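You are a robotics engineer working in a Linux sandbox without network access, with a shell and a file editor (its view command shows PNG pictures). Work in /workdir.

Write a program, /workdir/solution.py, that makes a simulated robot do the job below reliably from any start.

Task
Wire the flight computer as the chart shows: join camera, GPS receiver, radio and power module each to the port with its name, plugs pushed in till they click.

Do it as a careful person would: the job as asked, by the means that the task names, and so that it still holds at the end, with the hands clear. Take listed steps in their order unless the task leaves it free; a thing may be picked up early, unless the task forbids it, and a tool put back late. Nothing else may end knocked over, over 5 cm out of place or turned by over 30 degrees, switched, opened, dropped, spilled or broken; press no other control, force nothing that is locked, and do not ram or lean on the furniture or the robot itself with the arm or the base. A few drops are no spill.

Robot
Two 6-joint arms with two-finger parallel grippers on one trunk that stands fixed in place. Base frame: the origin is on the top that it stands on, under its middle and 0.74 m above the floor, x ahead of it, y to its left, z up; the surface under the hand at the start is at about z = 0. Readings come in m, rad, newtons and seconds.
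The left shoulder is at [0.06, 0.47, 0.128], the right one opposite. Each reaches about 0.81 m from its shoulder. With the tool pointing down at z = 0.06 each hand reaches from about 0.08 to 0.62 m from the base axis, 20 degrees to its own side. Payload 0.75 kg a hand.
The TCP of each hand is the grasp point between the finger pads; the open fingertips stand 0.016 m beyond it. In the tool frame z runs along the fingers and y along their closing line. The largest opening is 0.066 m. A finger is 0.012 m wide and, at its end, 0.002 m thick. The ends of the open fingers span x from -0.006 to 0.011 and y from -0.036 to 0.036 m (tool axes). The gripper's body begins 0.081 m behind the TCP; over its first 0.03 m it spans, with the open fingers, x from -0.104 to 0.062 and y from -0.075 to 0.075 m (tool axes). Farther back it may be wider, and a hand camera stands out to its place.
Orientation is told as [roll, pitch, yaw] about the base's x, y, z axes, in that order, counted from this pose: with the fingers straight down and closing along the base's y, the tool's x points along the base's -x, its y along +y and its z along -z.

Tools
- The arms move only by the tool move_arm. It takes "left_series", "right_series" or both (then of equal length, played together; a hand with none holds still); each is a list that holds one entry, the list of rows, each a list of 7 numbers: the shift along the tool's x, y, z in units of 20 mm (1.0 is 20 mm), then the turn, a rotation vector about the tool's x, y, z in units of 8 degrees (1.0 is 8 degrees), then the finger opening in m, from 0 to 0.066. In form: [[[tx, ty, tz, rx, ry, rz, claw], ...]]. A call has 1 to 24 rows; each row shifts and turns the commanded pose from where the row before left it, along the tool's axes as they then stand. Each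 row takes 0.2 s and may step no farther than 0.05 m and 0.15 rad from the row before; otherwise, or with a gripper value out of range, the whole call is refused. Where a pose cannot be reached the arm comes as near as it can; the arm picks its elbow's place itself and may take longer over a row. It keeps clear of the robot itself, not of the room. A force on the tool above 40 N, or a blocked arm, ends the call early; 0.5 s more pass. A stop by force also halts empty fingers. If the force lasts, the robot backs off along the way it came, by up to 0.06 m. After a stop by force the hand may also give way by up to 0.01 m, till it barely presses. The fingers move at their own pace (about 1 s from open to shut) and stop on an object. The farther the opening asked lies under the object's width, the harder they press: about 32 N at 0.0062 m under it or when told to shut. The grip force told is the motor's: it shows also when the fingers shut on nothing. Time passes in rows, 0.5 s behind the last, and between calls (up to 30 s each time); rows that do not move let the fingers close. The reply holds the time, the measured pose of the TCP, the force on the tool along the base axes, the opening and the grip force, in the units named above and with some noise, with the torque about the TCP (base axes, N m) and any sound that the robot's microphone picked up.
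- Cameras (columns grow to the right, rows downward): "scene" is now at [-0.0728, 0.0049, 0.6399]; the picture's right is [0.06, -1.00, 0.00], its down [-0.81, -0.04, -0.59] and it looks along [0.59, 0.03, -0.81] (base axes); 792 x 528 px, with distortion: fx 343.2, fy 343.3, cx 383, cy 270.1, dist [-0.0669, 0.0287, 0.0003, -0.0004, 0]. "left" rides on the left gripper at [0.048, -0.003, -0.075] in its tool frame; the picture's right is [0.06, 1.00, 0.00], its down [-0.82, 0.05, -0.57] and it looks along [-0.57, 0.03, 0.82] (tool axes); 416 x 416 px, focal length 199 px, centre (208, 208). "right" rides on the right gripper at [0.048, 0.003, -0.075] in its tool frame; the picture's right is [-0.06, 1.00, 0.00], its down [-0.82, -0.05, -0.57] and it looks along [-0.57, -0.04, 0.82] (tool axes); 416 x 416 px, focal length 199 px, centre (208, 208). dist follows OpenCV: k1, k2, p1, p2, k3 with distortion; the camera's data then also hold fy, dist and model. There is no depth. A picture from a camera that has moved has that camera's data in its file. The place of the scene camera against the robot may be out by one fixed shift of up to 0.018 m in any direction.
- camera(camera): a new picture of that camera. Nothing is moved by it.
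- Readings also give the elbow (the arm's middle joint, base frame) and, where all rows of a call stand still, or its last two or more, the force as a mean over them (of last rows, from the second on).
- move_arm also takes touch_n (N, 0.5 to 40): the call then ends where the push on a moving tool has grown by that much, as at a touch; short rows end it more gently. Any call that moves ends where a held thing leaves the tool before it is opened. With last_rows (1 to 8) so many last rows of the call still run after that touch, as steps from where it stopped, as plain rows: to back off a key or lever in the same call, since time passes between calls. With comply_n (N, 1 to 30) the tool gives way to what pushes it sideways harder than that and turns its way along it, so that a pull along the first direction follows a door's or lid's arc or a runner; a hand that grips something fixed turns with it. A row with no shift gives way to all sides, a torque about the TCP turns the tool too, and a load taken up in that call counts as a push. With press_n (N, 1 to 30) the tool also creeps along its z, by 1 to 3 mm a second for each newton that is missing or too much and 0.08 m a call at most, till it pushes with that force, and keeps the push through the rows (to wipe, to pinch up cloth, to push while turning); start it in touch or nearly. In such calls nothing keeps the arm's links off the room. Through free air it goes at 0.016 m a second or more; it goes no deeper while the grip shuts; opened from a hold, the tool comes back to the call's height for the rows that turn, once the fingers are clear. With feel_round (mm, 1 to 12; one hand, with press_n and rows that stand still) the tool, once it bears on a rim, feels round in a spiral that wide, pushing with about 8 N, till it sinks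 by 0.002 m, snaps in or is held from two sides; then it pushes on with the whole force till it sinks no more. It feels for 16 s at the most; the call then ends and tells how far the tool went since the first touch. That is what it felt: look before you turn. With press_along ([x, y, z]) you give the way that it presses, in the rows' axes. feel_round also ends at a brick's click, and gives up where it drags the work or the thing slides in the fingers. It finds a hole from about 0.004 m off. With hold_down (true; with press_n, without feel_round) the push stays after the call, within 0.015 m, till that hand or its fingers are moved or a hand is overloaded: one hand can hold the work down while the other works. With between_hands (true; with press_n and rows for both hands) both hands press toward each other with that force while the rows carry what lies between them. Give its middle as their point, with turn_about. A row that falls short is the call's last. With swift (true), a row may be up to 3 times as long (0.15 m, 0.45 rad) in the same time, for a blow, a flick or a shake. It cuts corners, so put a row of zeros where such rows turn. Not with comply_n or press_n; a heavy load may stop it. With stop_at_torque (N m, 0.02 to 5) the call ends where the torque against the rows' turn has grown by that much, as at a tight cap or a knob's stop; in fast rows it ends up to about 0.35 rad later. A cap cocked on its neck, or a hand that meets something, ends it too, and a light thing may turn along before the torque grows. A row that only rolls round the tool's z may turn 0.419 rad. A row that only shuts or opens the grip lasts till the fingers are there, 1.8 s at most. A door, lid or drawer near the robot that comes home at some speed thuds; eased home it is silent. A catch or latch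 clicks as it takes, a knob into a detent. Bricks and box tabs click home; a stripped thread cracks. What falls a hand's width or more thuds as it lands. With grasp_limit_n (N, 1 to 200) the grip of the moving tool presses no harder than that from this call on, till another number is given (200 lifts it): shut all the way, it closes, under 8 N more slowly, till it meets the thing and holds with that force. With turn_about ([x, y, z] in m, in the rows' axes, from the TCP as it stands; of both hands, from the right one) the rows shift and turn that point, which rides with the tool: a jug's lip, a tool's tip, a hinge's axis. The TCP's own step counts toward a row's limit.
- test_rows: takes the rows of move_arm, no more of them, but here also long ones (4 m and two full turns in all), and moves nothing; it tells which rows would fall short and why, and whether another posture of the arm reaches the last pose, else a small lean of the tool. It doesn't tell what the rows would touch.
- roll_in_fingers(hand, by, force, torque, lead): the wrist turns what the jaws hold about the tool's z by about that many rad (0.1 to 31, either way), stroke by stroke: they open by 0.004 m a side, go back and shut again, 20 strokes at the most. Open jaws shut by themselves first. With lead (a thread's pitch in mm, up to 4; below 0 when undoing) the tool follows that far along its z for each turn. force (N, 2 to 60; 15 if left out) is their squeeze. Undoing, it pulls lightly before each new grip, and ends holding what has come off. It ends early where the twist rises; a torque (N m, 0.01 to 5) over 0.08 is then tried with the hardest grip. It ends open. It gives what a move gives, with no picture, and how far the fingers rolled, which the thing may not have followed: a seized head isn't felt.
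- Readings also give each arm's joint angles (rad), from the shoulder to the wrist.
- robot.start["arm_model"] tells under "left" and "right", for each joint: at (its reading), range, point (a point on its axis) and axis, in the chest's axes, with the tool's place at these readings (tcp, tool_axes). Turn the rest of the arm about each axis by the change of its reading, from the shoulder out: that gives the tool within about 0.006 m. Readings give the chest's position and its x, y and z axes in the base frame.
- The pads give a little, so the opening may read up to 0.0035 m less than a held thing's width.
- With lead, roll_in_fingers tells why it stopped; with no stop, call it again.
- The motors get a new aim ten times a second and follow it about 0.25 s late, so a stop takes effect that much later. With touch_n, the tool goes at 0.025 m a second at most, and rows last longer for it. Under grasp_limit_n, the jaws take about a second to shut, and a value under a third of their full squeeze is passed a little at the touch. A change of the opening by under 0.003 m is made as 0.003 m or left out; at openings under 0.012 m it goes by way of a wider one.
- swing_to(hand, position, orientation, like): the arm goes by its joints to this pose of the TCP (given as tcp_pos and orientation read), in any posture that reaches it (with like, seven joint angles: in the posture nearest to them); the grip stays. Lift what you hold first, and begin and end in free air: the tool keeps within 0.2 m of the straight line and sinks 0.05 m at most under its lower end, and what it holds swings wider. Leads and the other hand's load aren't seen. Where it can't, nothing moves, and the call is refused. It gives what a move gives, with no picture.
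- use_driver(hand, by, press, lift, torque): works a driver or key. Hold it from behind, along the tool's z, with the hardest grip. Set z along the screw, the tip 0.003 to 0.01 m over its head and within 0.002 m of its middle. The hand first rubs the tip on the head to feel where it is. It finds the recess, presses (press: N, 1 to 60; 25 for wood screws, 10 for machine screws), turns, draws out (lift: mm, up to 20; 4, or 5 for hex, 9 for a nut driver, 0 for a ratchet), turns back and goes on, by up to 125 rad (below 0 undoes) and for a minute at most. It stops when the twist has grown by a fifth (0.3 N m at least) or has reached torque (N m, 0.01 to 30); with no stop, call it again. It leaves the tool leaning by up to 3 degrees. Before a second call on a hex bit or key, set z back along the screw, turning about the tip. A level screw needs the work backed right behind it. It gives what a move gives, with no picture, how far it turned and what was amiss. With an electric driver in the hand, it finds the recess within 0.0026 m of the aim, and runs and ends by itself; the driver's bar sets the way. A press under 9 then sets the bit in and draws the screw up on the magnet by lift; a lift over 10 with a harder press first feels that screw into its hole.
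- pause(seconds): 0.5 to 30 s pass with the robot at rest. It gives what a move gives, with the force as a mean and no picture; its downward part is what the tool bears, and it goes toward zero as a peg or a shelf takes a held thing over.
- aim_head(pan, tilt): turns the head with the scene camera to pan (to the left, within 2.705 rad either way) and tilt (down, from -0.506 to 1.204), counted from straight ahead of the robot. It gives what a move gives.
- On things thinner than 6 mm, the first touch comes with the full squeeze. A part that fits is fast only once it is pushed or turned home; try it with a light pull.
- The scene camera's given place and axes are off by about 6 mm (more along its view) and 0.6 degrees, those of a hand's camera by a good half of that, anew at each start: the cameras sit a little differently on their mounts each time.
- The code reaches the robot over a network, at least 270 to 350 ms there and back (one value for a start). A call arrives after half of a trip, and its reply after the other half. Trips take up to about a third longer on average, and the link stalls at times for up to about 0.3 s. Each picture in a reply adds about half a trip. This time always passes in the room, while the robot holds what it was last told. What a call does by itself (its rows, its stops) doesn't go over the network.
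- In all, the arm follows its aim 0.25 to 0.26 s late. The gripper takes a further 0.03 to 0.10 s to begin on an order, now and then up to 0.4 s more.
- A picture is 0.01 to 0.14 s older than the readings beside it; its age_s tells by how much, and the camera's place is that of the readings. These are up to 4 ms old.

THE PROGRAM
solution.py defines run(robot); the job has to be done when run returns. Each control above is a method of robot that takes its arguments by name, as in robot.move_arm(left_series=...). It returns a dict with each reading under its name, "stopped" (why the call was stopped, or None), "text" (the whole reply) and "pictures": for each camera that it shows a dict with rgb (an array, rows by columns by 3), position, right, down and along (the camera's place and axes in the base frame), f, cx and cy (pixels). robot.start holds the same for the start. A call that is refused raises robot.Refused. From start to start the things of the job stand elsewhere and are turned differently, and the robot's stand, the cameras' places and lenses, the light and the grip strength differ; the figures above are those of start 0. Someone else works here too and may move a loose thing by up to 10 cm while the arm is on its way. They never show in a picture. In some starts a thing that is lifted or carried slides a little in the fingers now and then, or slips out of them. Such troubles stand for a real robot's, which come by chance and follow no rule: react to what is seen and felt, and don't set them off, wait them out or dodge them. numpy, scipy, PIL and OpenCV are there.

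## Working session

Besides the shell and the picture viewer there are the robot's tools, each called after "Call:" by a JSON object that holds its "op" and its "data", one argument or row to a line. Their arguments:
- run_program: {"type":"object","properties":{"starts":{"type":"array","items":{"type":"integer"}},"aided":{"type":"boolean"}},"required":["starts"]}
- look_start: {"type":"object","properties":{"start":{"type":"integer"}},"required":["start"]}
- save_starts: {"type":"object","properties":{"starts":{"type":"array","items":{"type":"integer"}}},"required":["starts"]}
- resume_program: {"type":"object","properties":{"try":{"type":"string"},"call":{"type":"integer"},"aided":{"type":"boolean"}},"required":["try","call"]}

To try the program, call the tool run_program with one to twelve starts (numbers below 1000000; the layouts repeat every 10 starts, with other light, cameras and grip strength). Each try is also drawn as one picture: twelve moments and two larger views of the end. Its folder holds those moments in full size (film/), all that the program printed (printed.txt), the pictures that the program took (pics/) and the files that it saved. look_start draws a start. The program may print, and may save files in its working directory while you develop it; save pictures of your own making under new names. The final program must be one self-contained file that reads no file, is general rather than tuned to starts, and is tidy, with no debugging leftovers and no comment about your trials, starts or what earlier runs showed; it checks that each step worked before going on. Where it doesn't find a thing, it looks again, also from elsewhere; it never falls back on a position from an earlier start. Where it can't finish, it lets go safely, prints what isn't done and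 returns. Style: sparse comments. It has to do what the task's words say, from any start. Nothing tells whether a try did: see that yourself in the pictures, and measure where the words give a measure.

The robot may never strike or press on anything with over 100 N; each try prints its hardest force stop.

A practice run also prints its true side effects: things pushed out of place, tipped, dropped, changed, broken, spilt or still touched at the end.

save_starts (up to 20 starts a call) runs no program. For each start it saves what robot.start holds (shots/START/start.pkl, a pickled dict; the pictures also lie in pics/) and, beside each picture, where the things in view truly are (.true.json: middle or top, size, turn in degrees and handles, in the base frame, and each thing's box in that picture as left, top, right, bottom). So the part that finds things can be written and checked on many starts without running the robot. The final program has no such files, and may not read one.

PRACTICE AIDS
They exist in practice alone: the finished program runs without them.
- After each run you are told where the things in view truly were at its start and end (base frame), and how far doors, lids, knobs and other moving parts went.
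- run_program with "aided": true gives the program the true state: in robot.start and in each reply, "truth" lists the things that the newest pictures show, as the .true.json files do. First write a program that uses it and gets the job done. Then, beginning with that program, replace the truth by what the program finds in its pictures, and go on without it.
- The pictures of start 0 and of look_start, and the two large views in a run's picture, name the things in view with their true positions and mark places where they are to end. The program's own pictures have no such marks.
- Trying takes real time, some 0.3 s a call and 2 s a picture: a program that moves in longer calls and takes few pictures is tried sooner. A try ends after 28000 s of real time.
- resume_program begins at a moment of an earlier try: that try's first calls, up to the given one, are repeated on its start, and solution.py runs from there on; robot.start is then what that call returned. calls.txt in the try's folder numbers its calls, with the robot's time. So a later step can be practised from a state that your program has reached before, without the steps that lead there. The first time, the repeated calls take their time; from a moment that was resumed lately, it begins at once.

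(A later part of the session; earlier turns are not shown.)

```bash
cd /workdir && cat src/b_arm.py
```

```text
OPEN = .066
TILT = .35
GRIP_SETBACK = .0145
TRAVEL = .085


def hand_axes(yaw, tilt):
    """Tool axes with the fingers pointing down and leaning toward the heading."""
    return turn(Z * yaw) @ turn(-Y * tilt) @ np.diag([-1., 1, -1])


def hand_yaw(axes):
    return np.arctan2(-axes[0, 1], axes[1, 1])


def finger_depth(axes):
    return -(FINGER @ axes.T)[:, 2].min()


def level(point, z):
    return np.array([point[0], point[1], z])


class Arm:
    """Motion of one arm. `aim` is the pose last commanded, `place` and `axes` the one read."""
    JOINTS = [0, 1, 3, 4, 5, 6]
    STIFFNESS = np.array([70, 190, 260, 58, 96, 9.5])
    STICTION = np.array([2.5, 12, 3.5, 1.5, 1.5, .5]) / 1000

    def __init__(self, robot, side):
        self.robot, self.side = robot, side
        model, chest = robot.start['arm_model'][side], np.array(robot.start['chest position'])
        self.rest, self.limits, self.pivots, self.hinges = (
            np.array(model[key], float)[self.JOINTS] for key in ('at', 'range', 'point', 'axis'))
        self.pivots += chest
        self.hinges /= np.linalg.norm(self.hinges, axis=1)[:, None]
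        self.rest_pose = np.array(model['tcp']) + chest, Rotation.from_matrix(np.array(model['tool_axes']).T).as_matrix()
        self.sense = np.sign(self.hinges[0, 2])
        self.take(robot.start)
        self.aim, self.opening, self.lead, self.clicked = (self.place, self.axes), OPEN, np.zeros(6), False

    def take(self, reply):
        self.place = np.array(reply[self.side + '_tcp_pos'])
        self.axes = Rotation.from_euler('xyz', reply[self.side + '_orientation']).as_matrix() @ hand_axes(0, 0)
        self.joints = np.array(reply[self.side + '_joint angles'])[self.JOINTS]
        self.width = reply[self.side + '_width']

    def forward(self, joints, point=np.zeros(3)):
        """Tool place and axes, and the Jacobian of a point given in tool axes."""
        spin, shift, pivots, hinges = np.eye(3), np.zeros(3), [], []
        for hinge, pivot, angle in zip(self.hinges, self.pivots, joints - self.rest):
            pivots.append(spin @ pivot + shift)
            hinges.append(spin @ hinge)
            spin = spin @ turn(hinge * angle)
            shift = pivots[-1] - spin @ pivot
        place, axes = spin @ self.rest_pose[0] + shift, spin @ self.rest_pose[1]
        return place, axes, np.c_[np.cross(hinges, place + axes @ point - np.array(pivots)), hinges].T

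    def inverse(self, place, axes, joints=None):
        if joints is None:
            wrist = place - .2 * axes[:, 2] - self.pivots[1]
            swing = np.arctan2(wrist[1], wrist[0])
            joints = np.array([self.sense * swing, .3, 1.3, 0, 1.5, self.sense * wrap(swing - hand_yaw(axes))])
        for _ in range(40):
            at, at_axes, jacobian = self.forward(joints)
            miss = np.r_[place - at, turn_between(at_axes, axes)]
            if abs(miss).max() < 1e-6:
                return np.r_[joints[:5], wrap(joints[5])]
            change = np.linalg.solve(jacobian.T @ jacobian + 1e-7 * np.eye(6), jacobian.T @ miss)
            joints = joints + change * min(1, .4 / abs(change).max())
        return None

    def room(self, place, axes):
        """How far the tightest joint is from its end at a pose; negative if it is out of reach."""
        joints = self.inverse(place, axes)
        if joints is None:
            return -1
        return min((joints - self.limits[:, 0]).min(), (self.limits[:, 1] - joints).min(), (joints[2] - .3) / 2)

    def play(self, poses, **options):
        """Runs through poses, one row each. Returns why it was stopped, if it was."""
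        for first in range(0, len(poses), 24):
            rows, (place, axes) = [], self.aim
            for to, to_axes in poses[first:first + 24]:
                row = np.r_[(to - place) @ axes / .02, turn_between(axes, to_axes) @ axes / np.radians(8), self.opening]
                rows.append(row.tolist())
                place, axes = to, to_axes
            try:
                reply = self.robot.move_arm(**{self.side + '_series': [rows]}, **options)
            except self.robot.Refused as refusal:
                raise Trouble(f'a move was refused: {refusal}') from None
            self.take(reply)
            self.clicked |= any(line.startswith('heard') and ('snap' in line or 'click' in line)
                                for line in reply['text'].splitlines())
            self.aim = (self.place, self.axes) if reply['stopped'] else (place, axes)
            if reply['stopped']:
                return reply['stopped']
        return None

    def aimed_joints(self):
        joints = self.inverse(*self.aim, self.joints)
        if joints is None:
            raise Trouble(f'the {self.side} arm is out of its reach')
        return joints

    def go(self, place, axes, step=.035, **options):
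        """A straight move that turns the way the wrist allows."""
        start, start_axes = self.aim
        spin, goal = wrap(hand_yaw(axes) - hand_yaw(start_axes)), self.inverse(place, axes)
        if goal is not None:
            change = goal - self.joints
            spin += 2 * np.pi * np.round((self.sense * (change[0] - change[5]) - spin) / (2 * np.pi))
        lean = turn_between(start_axes, turn(-Z * spin) @ axes)
        count = int(max(np.linalg.norm(place - start) / step, (abs(spin) + np.linalg.norm(lean)) / .14)) + 1
        stopped = self.play([(start + (place - start) * t, turn(Z * spin * t) @ turn(lean * t) @ start_axes)
                             for t in np.arange(1, count + 1) / count], **options)
        if stopped:
            raise Trouble(f'the {self.side} arm was stopped: {stopped}')
        if np.linalg.norm(self.place - place) > .04:
            raise Trouble(f'the {self.side} arm fell short')
        self.lead = np.clip((self.aimed_joints() - self.joints) / self.STICTION, -1, 1)

    def go_joints(self, joints, dwell=0):
        start = self.aimed_joints()
        count = int(abs(joints - start).sum() / .07) + 1
        poses = [self.forward(start + (joints - start) * k / count)[:2] for k in range(1, count + 1)]
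        return self.play(poses + poses[-1:] * dwell)

    def grip(self, opening):
        self.opening = opening
        self.play([self.aim])

    def nudge(self, point, goal, axes, weights, gain=.7):
        """One step of a point of the tool toward a goal. Each joint's aim is led by its stiction;
        the shoulder, which sticks the most, is left alone while the others can do its part."""
        miss = np.r_[goal - self.place - self.axes @ point, turn_between(self.axes, axes)]
        weights = np.r_[weights, .04, .04, .04]
        jacobian = self.forward(self.joints, point)[2]
        used = np.arange(6) != (1 if abs(np.linalg.lstsq(jacobian, miss, rcond=None)[0][1]) < .014 else -1)
        jacobian = jacobian * weights[:, None] * used
        change = np.linalg.solve(jacobian.T @ jacobian + 1e-4 * np.eye(6), jacobian.T @ (miss * weights))
        lead = np.where(abs(change) * np.linalg.norm(jacobian, axis=0) > .00012, np.sign(change), self.lead) * used
        stopped = self.go_joints(self.aimed_joints() + gain * change + (lead - self.lead) * self.STICTION)
        self.lead = lead
        if stopped:
            raise Trouble(f'the {self.side} arm was stopped: {stopped}')

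    def settle(self, point, goal, axes, tolerance, weights=(1, 1, 1), steps=10):
        for _ in range(steps):
            miss = np.linalg.norm((goal - self.place - self.axes @ point) * weights)
            if miss < tolerance and np.linalg.norm(turn_between(self.axes, axes)) < .02 + 10 * tolerance:
                return True
            self.nudge(point, goal, axes, weights)
        return False


class Hand(Arm):
    """An arm with its camera. Ports and plugs are kept as this arm's own readings place them."""

    def __init__(self, robot, side):
        super().__init__(robot, side)
        pic = Picture(robot.start['pictures'][side])
        self.told_mount = self.mount = (pic.place - self.place) @ self.axes, pic.axes @ self.axes
        self.outward = 1 if side == 'left' else -1
        self.sites, self.table, self.colour, self.held = {}, 0., None, None

    def look(self):
        pic = Picture(self.robot.camera(camera=self.side)['pictures'][self.side])
        axes = pic.axes.T @ self.told_mount[1]
        pic.tool = pic.place - axes @ self.told_mount[0], axes
        pic.place, pic.axes = pic.tool[0] + axes @ self.mount[0], self.mount[1] @ axes.T
        pic.hidden = pic.cover(finger_shapes(pic, self.width), 2)
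        return pic

    def calibrate(self):
        """Finds from the fingers' outline how the camera really sits."""
        best = 0, self.mount
        for side, z in (.30, .13), (.36, .15), (.24, .15):
            self.go(np.array([.22, self.outward * side, z]), hand_axes(0, -.3))
            pic = self.look()
            share, place, axes = fit_outline(pic, tone(pic, 'finger'), finger_outline(pic, self.width), *pic.tool,
                                             (*pic.tool, [.005] * 3, [.005] * 3), (26, 18, 12, 7, 4, 2, 2))
            note('mount', self.side, share, (place - pic.tool[0]) @ axes * 1000)
            if share > best[0]:
                best = share, ((pic.place - place) @ axes, pic.axes @ axes)
            if share > .8:
                break
        self.mount = best[1]

    def rise(self):
        if self.place[2] < TRAVEL - .02:
            self.go(level(self.aim[0], TRAVEL + .005), self.aim[1], .02)

    def park(self):
        self.rise()
        self.go(np.array([.22, self.outward * .42, .2]), hand_axes(0, 0), .045)

    def locate(self, port, place, axes):
        """Finds a port by its name near a place."""
        face = Face(port)
        self.opening = OPEN
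        for back, side, reach in (.075, 0, .035), (.11, .02, .05), (.09, -.02, .05):
            self.go(level(place + axes @ (-back, side, 0), TRAVEL), axes @ hand_axes(0, TILT))
            pic = self.look()
            match, *found = face.search(pic, place, axes, reach, pic.hidden)
            share, *found = face.fit(pic, *found, (place, axes, .02, .05), pic.hidden)
            note('locate', self.side, port[:2], match, share, (found[0] - place) * 1000, np.degrees(turn_between(axes, found[1])))
            if match > .6 and share > .75:
                self.sites[port], self.table = tuple(found), found[0][2] - PORT_HEIGHT
                return
        raise Trouble(f'the {port.name} port of the {port.device} was not found')

    def spot(self, plug, reach):
        """Looks for a plug on the mat near where it is expected."""
        pic = self.look()
        half_height = PLUGS[plug.colour][1]
        place = level(plug.place, self.table + half_height)
        plan = Plan(pic, place - .085, place + .085, place[2], .001, pic.hidden)
        slant = pic.drop(place, self.table) - place
        near = np.hypot(plan.x - place[0], plan.y - place[1]) < reach
        found = [p for p in plan.plugs(plug.colour, near, slant, .4) if abs(wrap(2 * (p.yaw - plug.yaw))) < 1]
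        if not found:
            raise Trouble(f'the {plug.colour} plug is not where it was')
        best = max(found, key=lambda p: p.score - 10 * np.linalg.norm(p.place - place))
        axes = turn(Z * (plug.yaw + wrap(2 * (best.yaw - plug.yaw)) / 2))
        front = best.place + axes[:, 0] * BODY / 2
        share, fitted, fitted_axes = fit_outline(pic, tone(pic, plug.colour), plug_outline(pic, plug.colour, pic.hidden),
                                                 front, axes, (front, axes, [.003] * 3, [.03, .03, .06]), (5, 3, 2, 2))
        note('spot', best.score, (best.place - place) * 1000, np.degrees(wrap(best.yaw - plug.yaw)), share, (fitted - front) * 1000, np.degrees(turn_between(axes, fitted_axes)))
        if share > .5:
            front, axes = fitted, fitted_axes
        middle = front - axes[:, 0] * BODY / 2
        self.table = middle[2] - half_height
        return Plug(plug.colour, middle, np.arctan2(axes[1, 0], axes[0, 0]), best.score)

    def holds(self):
        return -.0035 < self.width - 2 * PLUGS[self.colour][0] < .001

    def pick(self, plug, spin, tilt):
        """Takes a plug by its sides, the hand turned by spin against the plug."""
        def grasp(height):
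            axes = hand_axes(plug.yaw + spin, tilt)
            place = plug.place + heading(plug.yaw) * (BODY / 2 - GRIP_SETBACK)
            return level(place, self.table + finger_depth(axes) + height), axes

        self.opening = 2 * PLUGS[plug.colour][0] + .016
        self.go(*grasp(.065))
        plug = self.spot(plug, .03)
        self.go(*grasp(.02), .015)
        self.settle(np.zeros(3), *grasp(.022), .002, (1, 1, .3), 4)
        plug = self.spot(plug, .012)
        place, axes = grasp(0)
        self.go(self.aim[0] + place - self.place + Z * .002, self.aim[1], .008)
        self.settle(np.zeros(3), place + Z * .001, axes, .0015, (1, 1, .6), 5)
        note('down', (self.place - place) * 1000)
        self.nudge(np.zeros(3), level(self.place, place[2] - .004), axes, (1, 1, 1))
        note('touch', (self.place - place) * 1000)
        self.colour = plug.colour
        self.grip(0)
        front = plug.place + heading(plug.yaw) * BODY / 2
        ahead = (front - self.place) @ heading(hand_yaw(self.axes))
        offset = heading(hand_yaw(self.axes)) * ahead + Z * (PLUGS[plug.colour][1] - finger_depth(self.axes))
        self.held = offset @ self.axes * (1, 0, 1), hand_axes(0, tilt).T @ turn(Z * spin)
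        note('grip', self.width, self.held[0] * 1000)
        if not self.holds():
            raise Trouble(f'the {plug.colour} plug was not gripped by its sides')

    def carry(self, place, axes, step=.025):
        self.go(place, axes, step)
        if not self.holds():
            raise Trouble(f'the {self.colour} plug slipped out')

    def let_go(self):
        if self.colour:
            self.grip(2 * PLUGS[self.colour][0] + .014)
        self.colour = self.held = None

    def put_down(self, place, yaw):
        """Lays the held plug on the mat, its middle at a place."""
        axes = turn(Z * yaw) @ self.held[1].T
        middle = axes @ (self.held[0] - self.held[1][:, 0] * BODY / 2)
        low = max(PLUGS[self.colour][1] - middle[2], finger_depth(axes)) + self.table
        self.carry(level(place - middle, TRAVEL), axes)
        self.carry(level(place - middle, low + .012), axes, .015)
        self.carry(level(place - middle, low - .008), axes, .006)
        self.let_go()
        self.rise()

    def held_pose(self, pic):
        return pic.tool[0] + pic.tool[1] @ self.held[0], pic.tool[1] @ self.held[1]

    def measure_held(self, pic, wide):
        """Fits the plug between the fingers: the share of its outline found, and its pose in tool axes."""
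        place, axes = self.held_pose(pic)
        grey, outline = tone(pic, self.colour), plug_outline(pic, self.colour, pic.hidden)
        prior = (place, axes, [.003, .0004, .002], [.01, .06, .01])
        starts = product((0, -.003, .003), (0, -.002, .002)) if wide else [(0, 0)]
        share, place, axes = max((fit_outline(pic, grey, outline, place + axes @ (a, 0, b), axes, prior, (5, 3, 2, 1.5))
                                  for a, b in starts), key=lambda fit: fit[0])
        return share, ((place - pic.tool[0]) @ pic.tool[1], pic.tool[1].T @ axes)

    def tip(self):
        return self.held[0] + self.held[1][:, 0] * PLUGS[self.colour][4]

    def facing(self, port, gap):
        """The nose's place and the tool's axes at a gap before a port."""
        place, axes = self.sites[port]
        return place - axes[:, 0] * gap, axes @ self.held[1].T

    def offset(self, port):
        """The nose's place in the port's axes."""
        place, axes = self.sites[port]
        return (self.place + self.axes @ self.tip() - place) @ axes

    def sight(self, port, pic, reach=0):
        """Updates a port's place from a picture taken past the held plug."""
        face, (place, axes) = Face(port), self.sites[port]
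        hidden = pic.hidden | pic.cover(plug_shapes(pic, self.colour, *self.held_pose(pic)), 3)
        start = face.search(pic, place, axes, reach, hidden)[1] if reach else place
        share, *found = face.fit(pic, start, axes, (place, axes, reach or .002, .02 if reach else .008), hidden)
        note('sight', share, (found[0] - place) * 1000, np.degrees(turn_between(axes, found[1])))
        if share > .6:
            self.sites[port] = tuple(found)
        return share > .6

    def approach(self, port, gap):
        goal, axes = self.facing(port, gap)
        self.carry(self.aim[0] + goal - axes @ self.tip() - self.place, axes @ self.axes.T @ self.aim[1], .008)

    def line_up(self, port):
        goal, axes = self.facing(port, .05)
        self.carry(goal - axes @ self.tip() + Z * .003, axes, .012)
        pic = self.look()
        share, held = self.measure_held(pic, True)
        note('held', share, (held[0] - self.held[0]) @ self.held[1] * 1000, np.degrees(turn_between(self.held[1], held[1]) @ self.held[1]))
        self.held = held
        if not self.sight(port, pic, .012):
            raise Trouble(f'the {port.name} port cannot be seen')
        self.approach(port, .016)
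        for gap, tolerance in (.014, .001), (.005, .0005), (.0015, .0004):
            for _ in range(3):
                self.settle(self.tip(), *self.facing(port, gap), tolerance, (.4, 1, 1))
                pic = self.look()
                share, held = self.measure_held(pic, False)
                note('held', share, (held[0] - self.held[0]) @ self.held[1] * 1000, np.degrees(turn_between(self.held[1], held[1]) @ self.held[1]))
                self.sight(port, pic)
                note('at', gap, self.offset(port) * 1000)
                if np.linalg.norm(self.offset(port)[1:]) < 1.5 * tolerance:
                    break

    def push(self, port):
        """Pushes along the port's axis by leading each soft joint as far as that force needs."""
        way = self.sites[port][1][:, 0]
        for _ in range(2):
            self.nudge(self.tip(), *self.facing(port, -.001), (1, 1, 1))
        start, depth = self.aimed_joints(), self.offset(port)[0]
        jacobian = self.forward(self.joints, self.tip())[2]
        lean, glide = way @ jacobian[:3] / self.STIFFNESS, np.linalg.solve(jacobian, np.r_[way, 0, 0, 0])
        self.clicked = False
        for force in range(3, 31, 3):
            stopped = self.go_joints(start + lean * force + glide * (self.offset(port)[0] - depth), 2)
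            note('push', force, self.offset(port) * 1000, self.clicked, stopped, LAST())
            if force == 6 or force == 15: self.look()
            if self.clicked or stopped:
                break
        if not stopped:
            self.go_joints(start + glide * (self.offset(port)[0] - depth))
        pic = self.look()
        self.sight(port, pic)
        note('pushed', self.offset(port) * 1000)
        return self.clicked

    def insert(self, port):
        place, axes = self.sites[port]
        self.carry(level(self.aim[0] - axes[:, 0] * max((self.place - place) @ axes[:, 0] + .06, 0), TRAVEL), self.aim[1], .02)
        goal, tool = self.facing(port, .05)
        self.carry(level(goal - tool @ self.tip(), TRAVEL - .01), tool)
        for _ in range(2):
            self.line_up(port)
            if self.push(port):
                self.let_go()
                self.look()
                self.go(level(self.aim[0] - axes[:, 0] * .02, TRAVEL + .01), self.aim[1], .015)
                return
            self.approach(port, .02)
        raise Trouble(f'the {self.colour} plug did not click into the {port.name} port of the {port.device}')
```

```bash
cd /workdir && cat src/c_job.py src/z_dev.py build.sh dev/show.py dev/util.py
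```

```text
PORTS = [port for link in LINKS for port in link]
PARTNER = {a: b for link in LINKS for a, b in (link, link[::-1])}
# Corners of the gripper's body and of its camera, in tool axes.
HULL = np.array([*product((-.104, -.02, .062), (-.075, 0, .075), (-.081, -.11)), *product((.04, .075), (-.025, .025), (-.06, -.1))])


class Job:
    def __init__(self, robot):
        self.robot = robot
        self.hands = [Hand(robot, 'left'), Hand(robot, 'right')]
        self.plugged, self.failures = set(), []
        self.row = self.row_axes = self.plan = None
        self.shift = np.zeros(3)

    def scene(self, pan=0, tilt=1.05):
        self.robot.aim_head(pan=pan, tilt=tilt)
        pic = Picture(self.robot.camera(camera='scene')['pictures']['scene'])
        pic.place += self.shift
        return pic

    def site(self, port):
        return self.row + self.row_axes @ (0, port.offset, PORT_HEIGHT)

    def prepare(self):
        for hand in sorted(self.hands, key=lambda h: -h.outward * h.place[1]):
            hand.go(np.array([.22, hand.outward * .33, .22]), hand_axes(0, 0))
            hand.calibrate()
            hand.park()
        for pan, tilt in (0, 1.05), (0, .85), (.35, .95), (-.35, .95):
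            found = find_row(self.scene(pan, tilt))
            if found:
                self.row, self.row_axes = found[0], turn(Z * found[1])
                break
        else:
            raise Trouble('the flight computer was not found')
        # The hands' view of the computer tells how far the head camera's is off.
        shifts = []
        for hand, port in zip(self.hands, (LINKS[1][1], LINKS[2][1])):
            if hand.room(self.site(port) - X * .075 + Z * .055, hand_axes(0, TILT)) > .05:
                hand.locate(port, self.site(port), self.row_axes)
                shifts.append(level(hand.sites[port][0] - self.site(port), 0))
                hand.park()
        if shifts:
            self.shift = np.mean(shifts, 0)
            self.row = self.row + self.shift
        note('row', self.row * 1000, self.shift * 1000)

    def loose_plugs(self, pic):
        self.plan = plan = Plan(pic, (-.12, -.62), (self.row[0] + .08, .62), .007, .0015)
        before_row = (np.dstack([plan.x, plan.y]) - self.row[:2]) @ self.row_axes[:2, 0] < -.008
        plan.free = before_row & (plan.x > -.05) & (abs(plan.y) < .52) & ~plan.bulk()
        allowed = plan.free.copy()
        for port in self.plugged:
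            seen = pic.drop(self.site(port) - self.row_axes[:, 0] * .022, plan.z)
            allowed &= np.hypot(plan.x - seen[0], plan.y - seen[1]) > .022
        return {colour: plan.plugs(colour, allowed) for colour in PLUGS}

    def mates(self, pic, plugs, ports):
        """Pairs the ends of one colour, loose or plugged in, by following the cords."""
        ends = [*plugs, *ports]
        if len(ends) == 2 and sum(p.colour == ends[0].colour and p not in self.finished() for p in PORTS) == 2:
            return {0: 1, 1: 0}
        if len(ends) < 2:
            return {}
        yaw = np.arctan2(self.row_axes[1, 0], self.row_axes[0, 0])
        tails = [(p.place - heading(p.yaw) * (BODY / 2 + RELIEF), p.yaw) for p in plugs]
        tails += [(pic.drop(self.site(p) - heading(yaw) * (BODY + RELIEF), self.plan.z), yaw) for p in ports]
        ridge = np.maximum(ramp(self.plan.maps[ends[0].colour], .1, .7), .5 * ~self.plan.free)
        cost = np.array([trace_cord(self.plan, ridge, tail, tails) for tail in tails])
        cost = np.minimum(cost, cost.T)
        note('trace', cost[np.triu_indices(len(ends), 1)])
        if len(ends) == 4:
            pairs = min([((0, 1), (2, 3)), ((0, 2), (1, 3)), ((0, 3), (1, 2))], key=lambda two: cost[two[0]] + cost[two[1]])
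        else:
            pairs = [pair for pair in zip(*np.triu_indices(len(ends), 1)) if cost[pair] < 12]
        return {a: b for pair in pairs for a, b in (pair, pair[::-1])}

    def finished(self):
        return {port for port in self.plugged if PARTNER[port] in self.plugged}

    def clear(self, place, axes):
        """Whether the gripper's body keeps off the devices, the mast and the mat at a pose."""
        points = place + HULL @ axes.T
        beyond = (points - self.row) @ self.row_axes[:, 0]
        floor = np.select([beyond > .012, beyond > -.012], [.122, .07], .025)
        return (points[:, 2] > floor).all() and (np.hypot(*points[:, :2].T) > .055).all()

    def can_pick(self, hand, place, yaw, tilt):
        axes = hand_axes(yaw, tilt)
        return self.clear(level(place, .018), axes) and min(hand.room(level(place, z), axes) for z in (.015, TRAVEL)) > .04

    def can_plug(self, hand, port, tilt):
        axes = self.row_axes @ hand_axes(0, tilt)
        return min(hand.room(self.site(port) + self.row_axes @ (x, 0, z), axes) for x, z in ((0, .012), (-.075, .055))) > .04

    def choices(self, pic, loose):
        """All that could be done next: (cost, plug, port, the cord's other end if it is known)."""
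        for colour, plugs in loose.items():
            ports = [p for p in PORTS if p.colour == colour and p not in self.plugged]
            begun = [PARTNER[p] for p in ports if PARTNER[p] in self.plugged]
            plugs = plugs[:len(ports)]
            mates = self.mates(pic, plugs, begun)
            for i, plug in enumerate(plugs):
                mate = [*plugs, *begun][mates[i]] if i in mates else None
                if isinstance(mate, Port):
                    yield -1, plug, PARTNER[mate], self.site(mate)
                    continue
                for port in ports:
                    if PARTNER[port] in self.plugged or (begun and not mate):
                        continue
                    cost = np.linalg.norm(plug.place - self.site(port)) + (.5 if not mate else 0)
                    if mate:
                        tail = mate.place - heading(mate.yaw) * .03
                        cost += np.linalg.norm(mate.place - self.site(PARTNER[port]))
                        cost += 3 * max(np.linalg.norm(tail - self.site(port) + X * .07) - .22, 0)
                    yield cost, plug, port, None

    def choose(self, pic, loose):
        options = []
        for cost, plug, port, anchor in self.choices(pic, loose):
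            for hand, spin, tilt in product(self.hands, (0, np.pi), (TILT, .2, 0, -.25)):
                if not self.can_pick(hand, plug.place, plug.yaw + spin, tilt):
                    continue
                direct = spin == 0 and tilt > .1 and self.can_plug(hand, port, tilt)
                tried = sum(np.linalg.norm(plug.place - place) < .03 and (.2 + .3 * (way == (hand, spin, tilt)))
                            for place, way in self.failures)
                reach = abs(hand.pivots[1, 1] - (self.site(port) if direct else plug.place)[1])
                extra = tried + .3 * reach + .3 * (TILT - tilt) + .4 * (not direct) + .1 * spin
                options.append((cost + extra, plug, port, anchor, (hand, spin, tilt), direct))
        return min(options, key=lambda option: option[0])[1:] if options else None

    def resting_place(self, hand, spin, tilt, port, anchor):
        """A bare spot where this hand can lay its plug and some hand can take it straight to the port."""
        plan = self.plan
        clutter = cv2.blur(np.float32(~(plan.mat & plan.free)), (47, 35))
        takers = [h for h in self.hands if self.can_plug(h, port, TILT)]
        spots = [np.array([x, y, 0]) for x in np.arange(.16, self.row[0] - .065, .02) for y in np.arange(-.3, .31, .02)]
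        spots = [s for s in spots if anchor is None or np.linalg.norm(s - anchor + X * .03) < .27]
        spots.sort(key=lambda s: 2 * plan.at(clutter, s[None])[0] + .5 * np.linalg.norm(s - self.site(port))
                   + .5 * np.linalg.norm(s - hand.place))
        for spot, yaw in product(spots, (0, .6, -.6)):
            if self.can_pick(hand, spot, yaw + spin, tilt) and any(
                    all(self.can_pick(h, spot + Y * d, yaw, TILT) for d in (-.02, .02)) for h in takers):
                return spot, yaw
        raise Trouble('there is no place to lay the plug')

    def connect(self, plug, port, anchor, way, direct):
        hand, spin, tilt = way
        note('connect', plug.colour, plug.place * 1000, np.degrees(plug.yaw), port[:2], hand.side, spin, tilt, direct)
        if direct and port not in hand.sites:
            hand.locate(port, self.site(port), self.row_axes)
        hand.pick(plug, spin, tilt)
        if direct:
            hand.insert(port)
            self.plugged.add(port)
        else:
            hand.rise()
            hand.put_down(*self.resting_place(hand, spin, tilt, port, anchor))

    def recover(self, hand):
        if hand.colour and hand.holds() and hand.place[2] > .03:
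            hand.carry(level(hand.place - X * .02, TRAVEL), hand.aim[1])
            hand.put_down(level(hand.place - X * .03, 0), 0)
        hand.let_go()

    def work(self):
        self.prepare()
        for _ in range(14):
            pic = self.scene()
            loose = self.loose_plugs(pic)
            note('loose', {c: [round(float(p.score), 2) for p in v] for c, v in loose.items()})
            choice = self.choose(pic, loose)
            if not choice:
                break
            plug, way = choice[0], choice[3]
            try:
                self.connect(*choice)
            except Trouble as trouble:
                print(trouble)
                self.failures.append((plug.place, way))
                self.recover(way[0])
            way[0].park()


def run(robot):
    job = Job(robot)
    try:
        job.work()
    except Trouble as trouble:
        print(trouble)
    for port in PORTS:
        if port not in job.plugged:
            print(f'Not done: the {port.name} port of the {port.device}.')


import builtins as _b, pickle as _pk, traceback as _tb, time as _time
_f = open('trace.txt', 'w'); _S = dict(n=0, last={}, side='left', log=[], pic=None)
np.set_printoptions(precision=1, suppress=True, linewidth=250)
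def _fmt(a):
    if isinstance(a, (float, np.floating)): return '%.3g' % a
    if isinstance(a, np.ndarray): return '[' + ' '.join('%.1f' % v for v in a.ravel()) + ']'
    return str(a)
def note(*a):
    _b.print(_S['n'], *map(_fmt, a), file=_f); _f.flush(); _S['log'].append(('note', _S['n'], [x if isinstance(x, (str, float, int, np.ndarray, np.floating)) else str(x) for x in a]))
def print(*a):
    note('PRINT', *a); _b.print(*a)
def LAST():
    r = _S['last']; h = _S['side']
    return _fmt(np.array(r.get(h + '_mean force', r[h + '_wrist_force']))) + ' w%.1f' % (r[h + '_width'] * 1000)
class _Proxy:
    def __init__(s, r): s.r = r; s.start = r.start; s.Refused = r.Refused
    def __getattr__(s, name):
        def call(**k):
            _S['n'] += 1
            r = getattr(s.r, name)(**k)
            if name == 'move_arm':
                _S['last'] = r; _S['side'] = 'left' if 'left_series' in k else 'right'
                ex = [l for l in r['text'].split('\n') if l and not l.startswith(('left', 'right', 'chest', 'head', 'time', 'stops so'))]
                if ex: note('TEXT', ex)
            _S['log'].append((name, _S['n'], k, {a: b for a, b in r.items() if a != 'pictures'}))
            return r
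        return call
_look = Hand.look
def _look2(self):
    pic = _look(self)
    _S['log'].append(('look', _S['n'], dict(side=self.side, mount=self.mount, place=pic.place, axes=pic.axes, tool=pic.tool, width=self.width, colour=self.colour, held=self.held, sites={tuple(k): v for k, v in self.sites.items()}, table=self.table)))
    return pic
Hand.look = _look2
_run = run
def run(robot):
    t = _time.process_time()
    try: _run(_Proxy(robot))
    except Exception:
        note('CRASH', _tb.format_exc()); raise
    finally:
        note('END', _S['last'].get('time_s'), 'cpu', _time.process_time() - t); _pk.dump(_S['log'], open('log.pkl', 'wb'))
cd /workdir; cat src/a_vision.py src/b_arm.py src/c_job.py src/z_dev.py > solution.py; python3 -m py_compile solution.py
import sys; sys.path[:0]=['/workdir/dev','/workdir/src']
from util import load,save,grid,glob,pickle
from a_vision import *
def looks(d):
    L=pickle.load(open(d+'/log.pkl','rb'));out={}
    for e in L:
        if e[0]=='look': out[e[1]]=e[2]
    return L,out
def getpic(d,n,m):
    pic=Picture(load('%s/pics/%03d_%s.png'%(d,n,m['side'])));pic.place,pic.axes,pic.tool=m['place'],m['axes'],m['tool']
    pic.hidden=pic.cover(finger_shapes(pic,m['width']),2);return pic
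if __name__=='__main__':
    d=sys.argv[1];L,M=looks(d);ims=[];x,y,w,h,k=map(float,(sys.argv[4] if len(sys.argv)>4 else '148,120,120,170,3').split(','))
    over=len(sys.argv)<6
    for n in map(int,sys.argv[3].split(',')):
        n=min(M,key=lambda a:abs(a-n));m=M[n];pic=getpic(d,n,m)
        im=cv2.warpAffine(np.uint8(pic.rgb),np.float32([[-k,0,k*(415-x)],[0,-k,k*(415-y)]]),(int(w*k),int(h*k)),flags=cv2.INTER_CUBIC)
        f=lambda p:np.int32(np.round((415-np.array(p)-(x,y))*k*8))
        if m['held'] is not None and over:
            P,R=pic.tool[0]+pic.tool[1]@m['held'][0],pic.tool[1]@m['held'][1]
            for s in plug_shapes(pic,m['colour'],P,R)[:3]: cv2.polylines(im,[f(s)],True,(255,255,0),1,cv2.LINE_AA,3)
            for p,(Q,S) in m['sites'].items():
                a,b=FACES[p[1]][4:];cv2.polylines(im,[f(pic.project(Face.points(Q,S,np.array([-a,a,a,-a]),np.array([-b,-b,b,b]))))],True,(0,255,0),1,cv2.LINE_AA,3)
        cv2.putText(im,str(n),(5,15),0,.5,(255,0,255),1);ims.append(im)
    save('a.png',grid(ims,int(sys.argv[2])))
import numpy as np, cv2, json, pickle, glob
from scipy.spatial.transform import Rotation as Rot
def load(f):
    d=json.load(open(f[:-4]+'.json')); d['rgb']=cv2.imread(f)[:,:,::-1].copy()
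    for k in('position','right','down','along','dist'):
        if k in d: d[k]=np.array(d[k],float)
    return d
def proj(pic,P):
    P=np.asarray(P,float); R=np.array([pic['right'],pic['down'],pic['along']])
    c=(P-pic['position'])@R.T; x=c[...,0]/c[...,2]; y=c[...,1]/c[...,2]
    if 'dist' in pic:
        k1,k2,p1,p2,k3=pic['dist'][:5]; r=x*x+y*y; g=1+r*(k1+r*(k2+r*k3))
        x,y=x*g+2*p1*x*y+p2*(r+2*x*x), y*g+p1*(r+2*y*y)+2*p2*x*y
    return np.stack([pic['cx']+pic['f']*x,pic['cy']+pic.get('fy',pic['f'])*y],-1)
def ortho(pic,z,x0,x1,y0,y1,res):
    X,Y=np.meshgrid(np.arange(x1,x0,-res),np.arange(y1,y0,-res),indexing='ij')
    uv=proj(pic,np.stack([X,Y,X*0+z],-1)).astype(np.float32)
    return cv2.remap(pic['rgb'],uv[...,0],uv[...,1],cv2.INTER_CUBIC)
def save(f,im): cv2.imwrite('/workdir/v/'+f,np.ascontiguousarray(im[...,::-1]) if im.ndim==3 else im)
def grid(ims,n):
    ims=list(ims)
    h=max(i.shape[0] for i in ims); w=max(i.shape[1] for i in ims)
    ims=[np.pad(i if i.ndim==3 else np.dstack([i]*3),((0,h-i.shape[0]),(0,w-i.shape[1]),(0,0))) for i in ims]
    while len(ims)%n: ims.append(np.zeros_like(ims[0]))
    return np.vstack([np.hstack(ims[k:k+n]) for k in range(0,len(ims),n)])
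```

```bash
cd /workdir && ls runs | tail -5 && ls runs/014_start0 && ls runs/014_start0/pics | head -30 && ls runs/014_start0/pics | wc -l && head -c 1500 runs/014_start0/calls.txt && cut -c1-200 runs/014_start0/trace.txt | head -150
```

```text
013_start6
013_start7
013_start8
013_start9
014_start0
calls.txt
film
film.png
log.pkl
pics
printed.txt
solution.py
trace.txt
000_left.json
000_left.png
000_right.json
000_right.png
000_scene.json
000_scene.png
003_right.json
003_right.png
008_left.json
008_left.png
012_scene.json
012_scene.png
014_left.json
014_left.png
018_right.json
018_right.png
022_scene.json
022_scene.png
025_right.json
025_right.png
027_right.json
027_right.png
031_right.json
031_right.png
042_scene.json
042_scene.png
045_left.json
045_left.png
047_left.json
047_left.png
282
1 1.8 s move_arm
2 3.2 s move_arm
3 3.6 s camera
4 5.6 s move_arm
5 8.3 s move_arm
6 9.8 s move_arm
7 10.2 s camera
8 12.2 s move_arm
9 13.7 s aim_head
10 14.0 s camera
11 18.0 s move_arm
12 18.3 s camera
13 21.7 s move_arm
14 24.6 s move_arm
15 24.9 s camera
16 27.9 s move_arm
17 29.2 s aim_head
18 29.6 s camera
19 36.2 s move_arm
20 36.6 s camera
21 38.3 s move_arm
22 38.7 s camera
23 40.5 s move_arm
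24 41.6 s move_arm
25 41.9 s camera
26 43.9 s move_arm
27 45.0 s move_arm
28 46.1 s move_arm
29 47.4 s move_arm
30 48.6 s move_arm
31 50.3 s move_arm
32 52.0 s move_arm
33 53.4 s aim_head
34 53.8 s camera
35 61.3 s move_arm
36 61.6 s camera
37 63.8 s move_arm
38 64.2 s camera
39 66.0 s move_arm
40 67.1 s move_arm
41 67.5 s camera
42 69.3 s move_arm
43 70.4 s move_arm
44 71.5 s move_arm
45 73.1 s move_arm
46 74.8 s move_arm
47 76.6 s move_arm
48 78.1 s move_arm
49 78.5 s camera
50 80.8 s move_arm
51 81.9 s move_arm
52 83.0 s move_arm
53 84.1 s move_arm
54 85.2 s move_arm
55 85.6 s camera
56 86.9 s move_arm
57 88.0 s move_arm
58 89.1 s move_arm
59 90.4 s move_arm
60 90.8 s camera
61 92.1 s move_arm
62 93.1 s move_arm
63 94.2 s move_arm
64 95.3 s move_arm
65 96.6 s move_arm
66 97.7 s move_arm
67 98.8 s move_arm
68 99.8 s move_arm
69 100.9 s move_arm
70 102.0 s move_arm
71 102.4 s camera
72 103.7 s move_arm
73 104.8 s move_arm
74 106.3 s move_arm
75 107.8 s move_arm
76 108.2 s camera
77 109.9 s move_arm
78 111.3 s move_arm
79 112.8 s move_arm
80 113.2 s camera
81 114.8 s move_arm
83 mount right 0.968 [4.8 -2.0 -6.7]
7 mount left 0.968 [0.7 -0.4 -0.8]
12 locate left ('computer', 'GPS') 0.896 0.929 [-22.5 2.8 0.9] [0.5 -0.6 -0.2]
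15 locate right ('computer', 'RADIO') 0.842 0.965 [-18.7 5.4 -0.1] [-1.0 -0.1 1.7]
16 row [362.5 -50.6 0.0] [-20.6 4.1 0.0]
18 loose {'black': [1.01, 0.94], 'white': [1.22, 1.22, 1.21, 1.07], 'red': [1.08, 1.04]}
18 trace [50.0 48.5 1.1 1.2 50.0 50.0]
18 connect red [240.0 -288.5 7.0] -6 ('power module', 'POWER') right 0 0.35 True
20 locate right ('power module', 'POWER') 0.897 0.936 [3.4 4.6 -2.8] [-1.3 0.3 2.2]
22 spot 1.2 [7.0 -4.0 0.0] 6 0.988 [-2.1 -0.7 3.0] [1.6 0.3 -1.4]
25 spot 1.17 [0.0 1.0 0.0] 1.38 0.944 [-1.7 -0.5 0.9] [1.1 1.3 -1.4]
27 down [0.7 -0.2 2.4]
28 touch [0.3 0.4 -0.0]
29 TEXT ['stops so far: 1, the hardest at 51 N', 'stopped in row 1 (right hand): the force on the tool passed its limit at 51 N (the readings are from after the stop); the commanded pose is now the me
29 grip 0.0209 [-8.9 0.0 16.0]
29 PRINT the red plug was not gripped by its sides
30 TEXT ['stops so far: 1, the hardest at 51 N']
31 TEXT ['stops so far: 1, the hardest at 51 N']
32 TEXT ['stops so far: 1, the hardest at 51 N']
34 loose {'black': [1.02, 0.95], 'white': [1.22, 1.21, 1.21, 1.06], 'red': [1.14, 1.04]}
34 trace [50.0 47.0 1.0 1.2 50.0 50.0]
34 connect white [286.5 190.0 7.0] -30 ('GPS receiver', 'GPS') left 0 0.35 True
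35 TEXT ['stops so far: 1, the hardest at 51 N']
36 locate left ('GPS receiver', 'GPS') 0.841 0.931 [-2.9 -5.2 -0.0] [0.6 -0.2 -0.1]
37 TEXT ['stops so far: 1, the hardest at 51 N']
38 spot 1.18 [1.0 0.0 0.0] -6 1 [-0.8 1.9 1.2] [-0.4 0.8 2.9]
39 TEXT ['stops so far: 1, the hardest at 51 N']
40 TEXT ['stops so far: 1, the hardest at 51 N']
41 spot 1.15 [1.0 -2.0 0.0] -2.88 1 [-1.2 2.5 -0.6] [0.8 0.9 3.0]
42 TEXT ['stops so far: 1, the hardest at 51 N']
43 TEXT ['stops so far: 1, the hardest at 51 N']
43 down [0.1 1.3 1.4]
44 TEXT ['stops so far: 1, the hardest at 51 N']
44 touch [0.2 0.2 -0.1]
45 TEXT ['stops so far: 1, the hardest at 51 N']
45 grip 0.0169 [-8.4 -0.0 16.2]
46 TEXT ['stops so far: 1, the hardest at 51 N']
47 TEXT ['stops so far: 1, the hardest at 51 N']
48 TEXT ['stops so far: 1, the hardest at 51 N']
49 held 1 [0.3 0.0 0.0] [-0.0 1.7 -0.2]
49 sight 0.942 [-0.2 -0.2 0.7] [0.2 -0.2 0.3]
50 TEXT ['stops so far: 1, the hardest at 51 N']
51 TEXT ['stops so far: 1, the hardest at 51 N']
52 TEXT ['stops so far: 1, the hardest at 51 N']
53 TEXT ['stops so far: 1, the hardest at 51 N']
54 TEXT ['stops so far: 1, the hardest at 51 N']
55 held 1 [-0.1 -0.1 0.1] [-0.0 0.2 -0.1]
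55 sight 0.926 [-1.2 0.5 -0.2] [-0.1 0.2 -0.2]
55 at 0.014 [-13.1 -0.3 -0.5]
56 TEXT ['stops so far: 1, the hardest at 51 N']
57 TEXT ['stops so far: 1, the hardest at 51 N']
58 TEXT ['stops so far: 1, the hardest at 51 N']
59 TEXT ['stops so far: 1, the hardest at 51 N']
60 held 1 [-0.2 -0.1 0.1] [-0.0 0.2 -0.0]
60 sight 0.903 [-0.1 0.2 -0.2] [-0.1 0.0 -0.1]
60 at 0.005 [-4.5 -0.3 -0.2]
61 TEXT ['stops so far: 1, the hardest at 51 N']
62 TEXT ['stops so far: 1, the hardest at 51 N']
63 TEXT ['stops so far: 1, the hardest at 51 N']
64 TEXT ['stops so far: 1, the hardest at 51 N']
65 TEXT ['stops so far: 1, the hardest at 51 N']
66 TEXT ['stops so far: 1, the hardest at 51 N']
67 TEXT ['stops so far: 1, the hardest at 51 N']
68 TEXT ['stops so far: 1, the hardest at 51 N']
69 TEXT ['stops so far: 1, the hardest at 51 N']
70 TEXT ['stops so far: 1, the hardest at 51 N']
71 held 1 [-0.2 -0.1 0.1] [-0.1 0.1 0.1]
71 sight 0.893 [-0.1 -0.0 -0.0] [0.1 0.1 -0.1]
71 at 0.0015 [-1.9 0.2 -0.5]
72 TEXT ['stops so far: 1, the hardest at 51 N']
73 TEXT ['stops so far: 1, the hardest at 51 N']
74 TEXT ['stops so far: 1, the hardest at 51 N']
74 push 3 [-0.6 -1.0 0.3] False None [-4.8 -0.0 0.4] w16.8
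75 TEXT ['stops so far: 1, the hardest at 51 N']
75 push 6 [1.0 0.2 0.4] False None [-7.8 1.2 -2.0] w16.8
77 TEXT ['stops so far: 1, the hardest at 51 N']
77 push 9 [2.4 0.2 0.5] False None [-12.0 4.8 -4.4] w16.8
78 TEXT ['stops so far: 1, the hardest at 51 N']
78 push 12 [2.9 0.2 0.5] False None [-14.5 4.4 -4.6] w16.8
79 TEXT ['stops so far: 1, the hardest at 51 N']
79 push 15 [3.4 0.3 0.4] False None [-16.4 3.0 -4.8] w16.8
81 TEXT ['heard: snap', 'stops so far: 1, the hardest at 51 N']
81 push 18 [7.6 0.3 0.6] True None [-15.3 -0.6 -9.3] w16.8
82 TEXT ['stops so far: 1, the hardest at 51 N']
83 sight 0.906 [-0.2 0.3 -0.1] [-0.1 0.1 0.1]
83 pushed [7.9 0.2 0.7]
84 TEXT ['stops so far: 1, the hardest at 51 N']
86 TEXT ['stops so far: 1, the hardest at 51 N']
87 TEXT ['stops so far: 1, the hardest at 51 N']
89 loose {'black': [1.01], 'white': [1.22, 1.22, 1.21], 'red': [1.13, 1.04]}
89 trace [50.0 30.3 1.6 1.3 50.0 50.0]
89 connect white [219.0 74.5 7.0] -18 ('computer', 'GPS') left 0 0.35 True
90 TEXT ['stops so far: 1, the hardest at 51 N']
91 spot 1.2 [2.0 1.0 0.0] 0 0.961 [-2.5 0.6 2.0] [0.4 0.8 0.2]
92 TEXT ['stops so far: 1, the hardest at 51 N']
93 TEXT ['stops so far: 1, the hardest at 51 N']
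94 TEXT ['stops so far: 1, the hardest at 51 N']
95 spot 1.19 [2.0 -1.0 0.0] -0.243 0.991 [-2.6 0.7 -1.2] [0.4 1.3 0.1]
96 TEXT ['stops so far: 1, the hardest at 51 N']
97 TEXT ['stops so far: 1, the hardest at 51 N']
97 down [0.5 -0.9 2.8]
98 TEXT ['stops so far: 1, the hardest at 51 N']
98 touch [0.3 0.1 -0.9]
99 TEXT ['stops so far: 1, the hardest at 51 N']
99 grip 0.0169 [-8.4 -0.0 16.2]
100 TEXT ['stops so far: 1, the hardest at 51 N']
101 TEXT ['stops so far: 1, the hardest at 51 N']
102 TEXT ['stops so far: 1, the hardest at 51 N']
103 held 0.96 [0.4 -0.1 0.0] [-0.0 2.7 0.4]
103 sight 0.933 [0.1 -0.9 0.6] [-0.1 -0.3 -0.1]
104 TEXT ['stops so far: 1, the hardest at 51 N']
105 TEXT ['stops so far: 1, the hardest at 51 N']
106 TEXT ['stops so far: 1, the hardest at 51 N']
107 held 1 [-0.1 0.1 0.0] [-0.0 0.4 0.1]
107 sight 0.92 [-1.3 0.7 -0.1] [0.2 0.1 0.0]
107 at 0.014 [-12.8 -0.4 -0.8]
108 TEXT ['stops so far: 1, the hardest at 51 N']
109 TEXT ['stops so far: 1, the hardest at 51 N']
110 TEXT ['stops so far: 1, the hardest at 51 N']
111 TEXT ['stops so far: 1, the hardest at 51 N']
112 TEXT ['stops so far: 1, the hardest at 51 N']
113 TEXT ['stops so far: 1, the hardest at 51 N']
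114 TEXT ['stops so far: 1, the hardest at 51 N']
115 TEXT ['stops so far: 1, the hardest at 51 N']
116 TEXT ['stops so far: 1, the hardest at 51 N']
117 TEXT ['stops so far: 1, the hardest at 51 N']
118 held 1 [-0.1 0.1 0.0] [-0.0 0.3 0.1]
118 sight 0.899 [-0.2 -0.1 -0.1] [-0.0 -0.0 -0.1]
118 at 0.005 [-4.7 -0.8 2.1]
119 TEXT ['stops so far: 1, the hardest at 51 N']
120 TEXT ['stops so far: 1, the hardest at 51 N']
121 TEXT ['stops so far: 1, the hardest at 51 N']
122 held 1 [-0.1 0.1 0.0] [-0.0 0.4 0.1]
122 sight 0.903 [0.4 0.0 -0.1] [0.0 -0.0 -0.1]
122 at 0.005 [-5.1 0.1 -0.0]
123 TEXT ['stops so far: 1, the hardest at 51 N']
124 TEXT ['stops so far: 1, the hardest at 51 N']
125 TEXT ['stops so far: 1, the hardest at 51 N']
126 TEXT ['stops so far: 1, the hardest at 51 N']
127 TEXT ['stops so far: 1, the hardest at 51 N']
128 TEXT ['stops so far: 1, the hardest at 51 N']
129 held 1 [-0.1 0.1 0.2] [-0.0 -0.2 0.1]
129 sight 0.895 [-0.5 0.3 -0.2] [-0.1 0.0 -0.0]
129 at 0.0015 [-1.8 -0.3 0.1]
130 TEXT ['stops so far: 1, the hardest at 51 N']
131 TEXT ['stops so far: 1, the hardest at 51 N']
132 TEXT ['stops so far: 1, the hardest at 51 N']
132 push 3 [0.1 0.0 0.3] False None [-4.2 0.9 0.0] w16.8
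133 TEXT ['stops so far: 1, the hardest at 51 N']
133 push 6 [0.8 0.2 0.3] False None [-8.8 5.1 -1.8] w16.8
```

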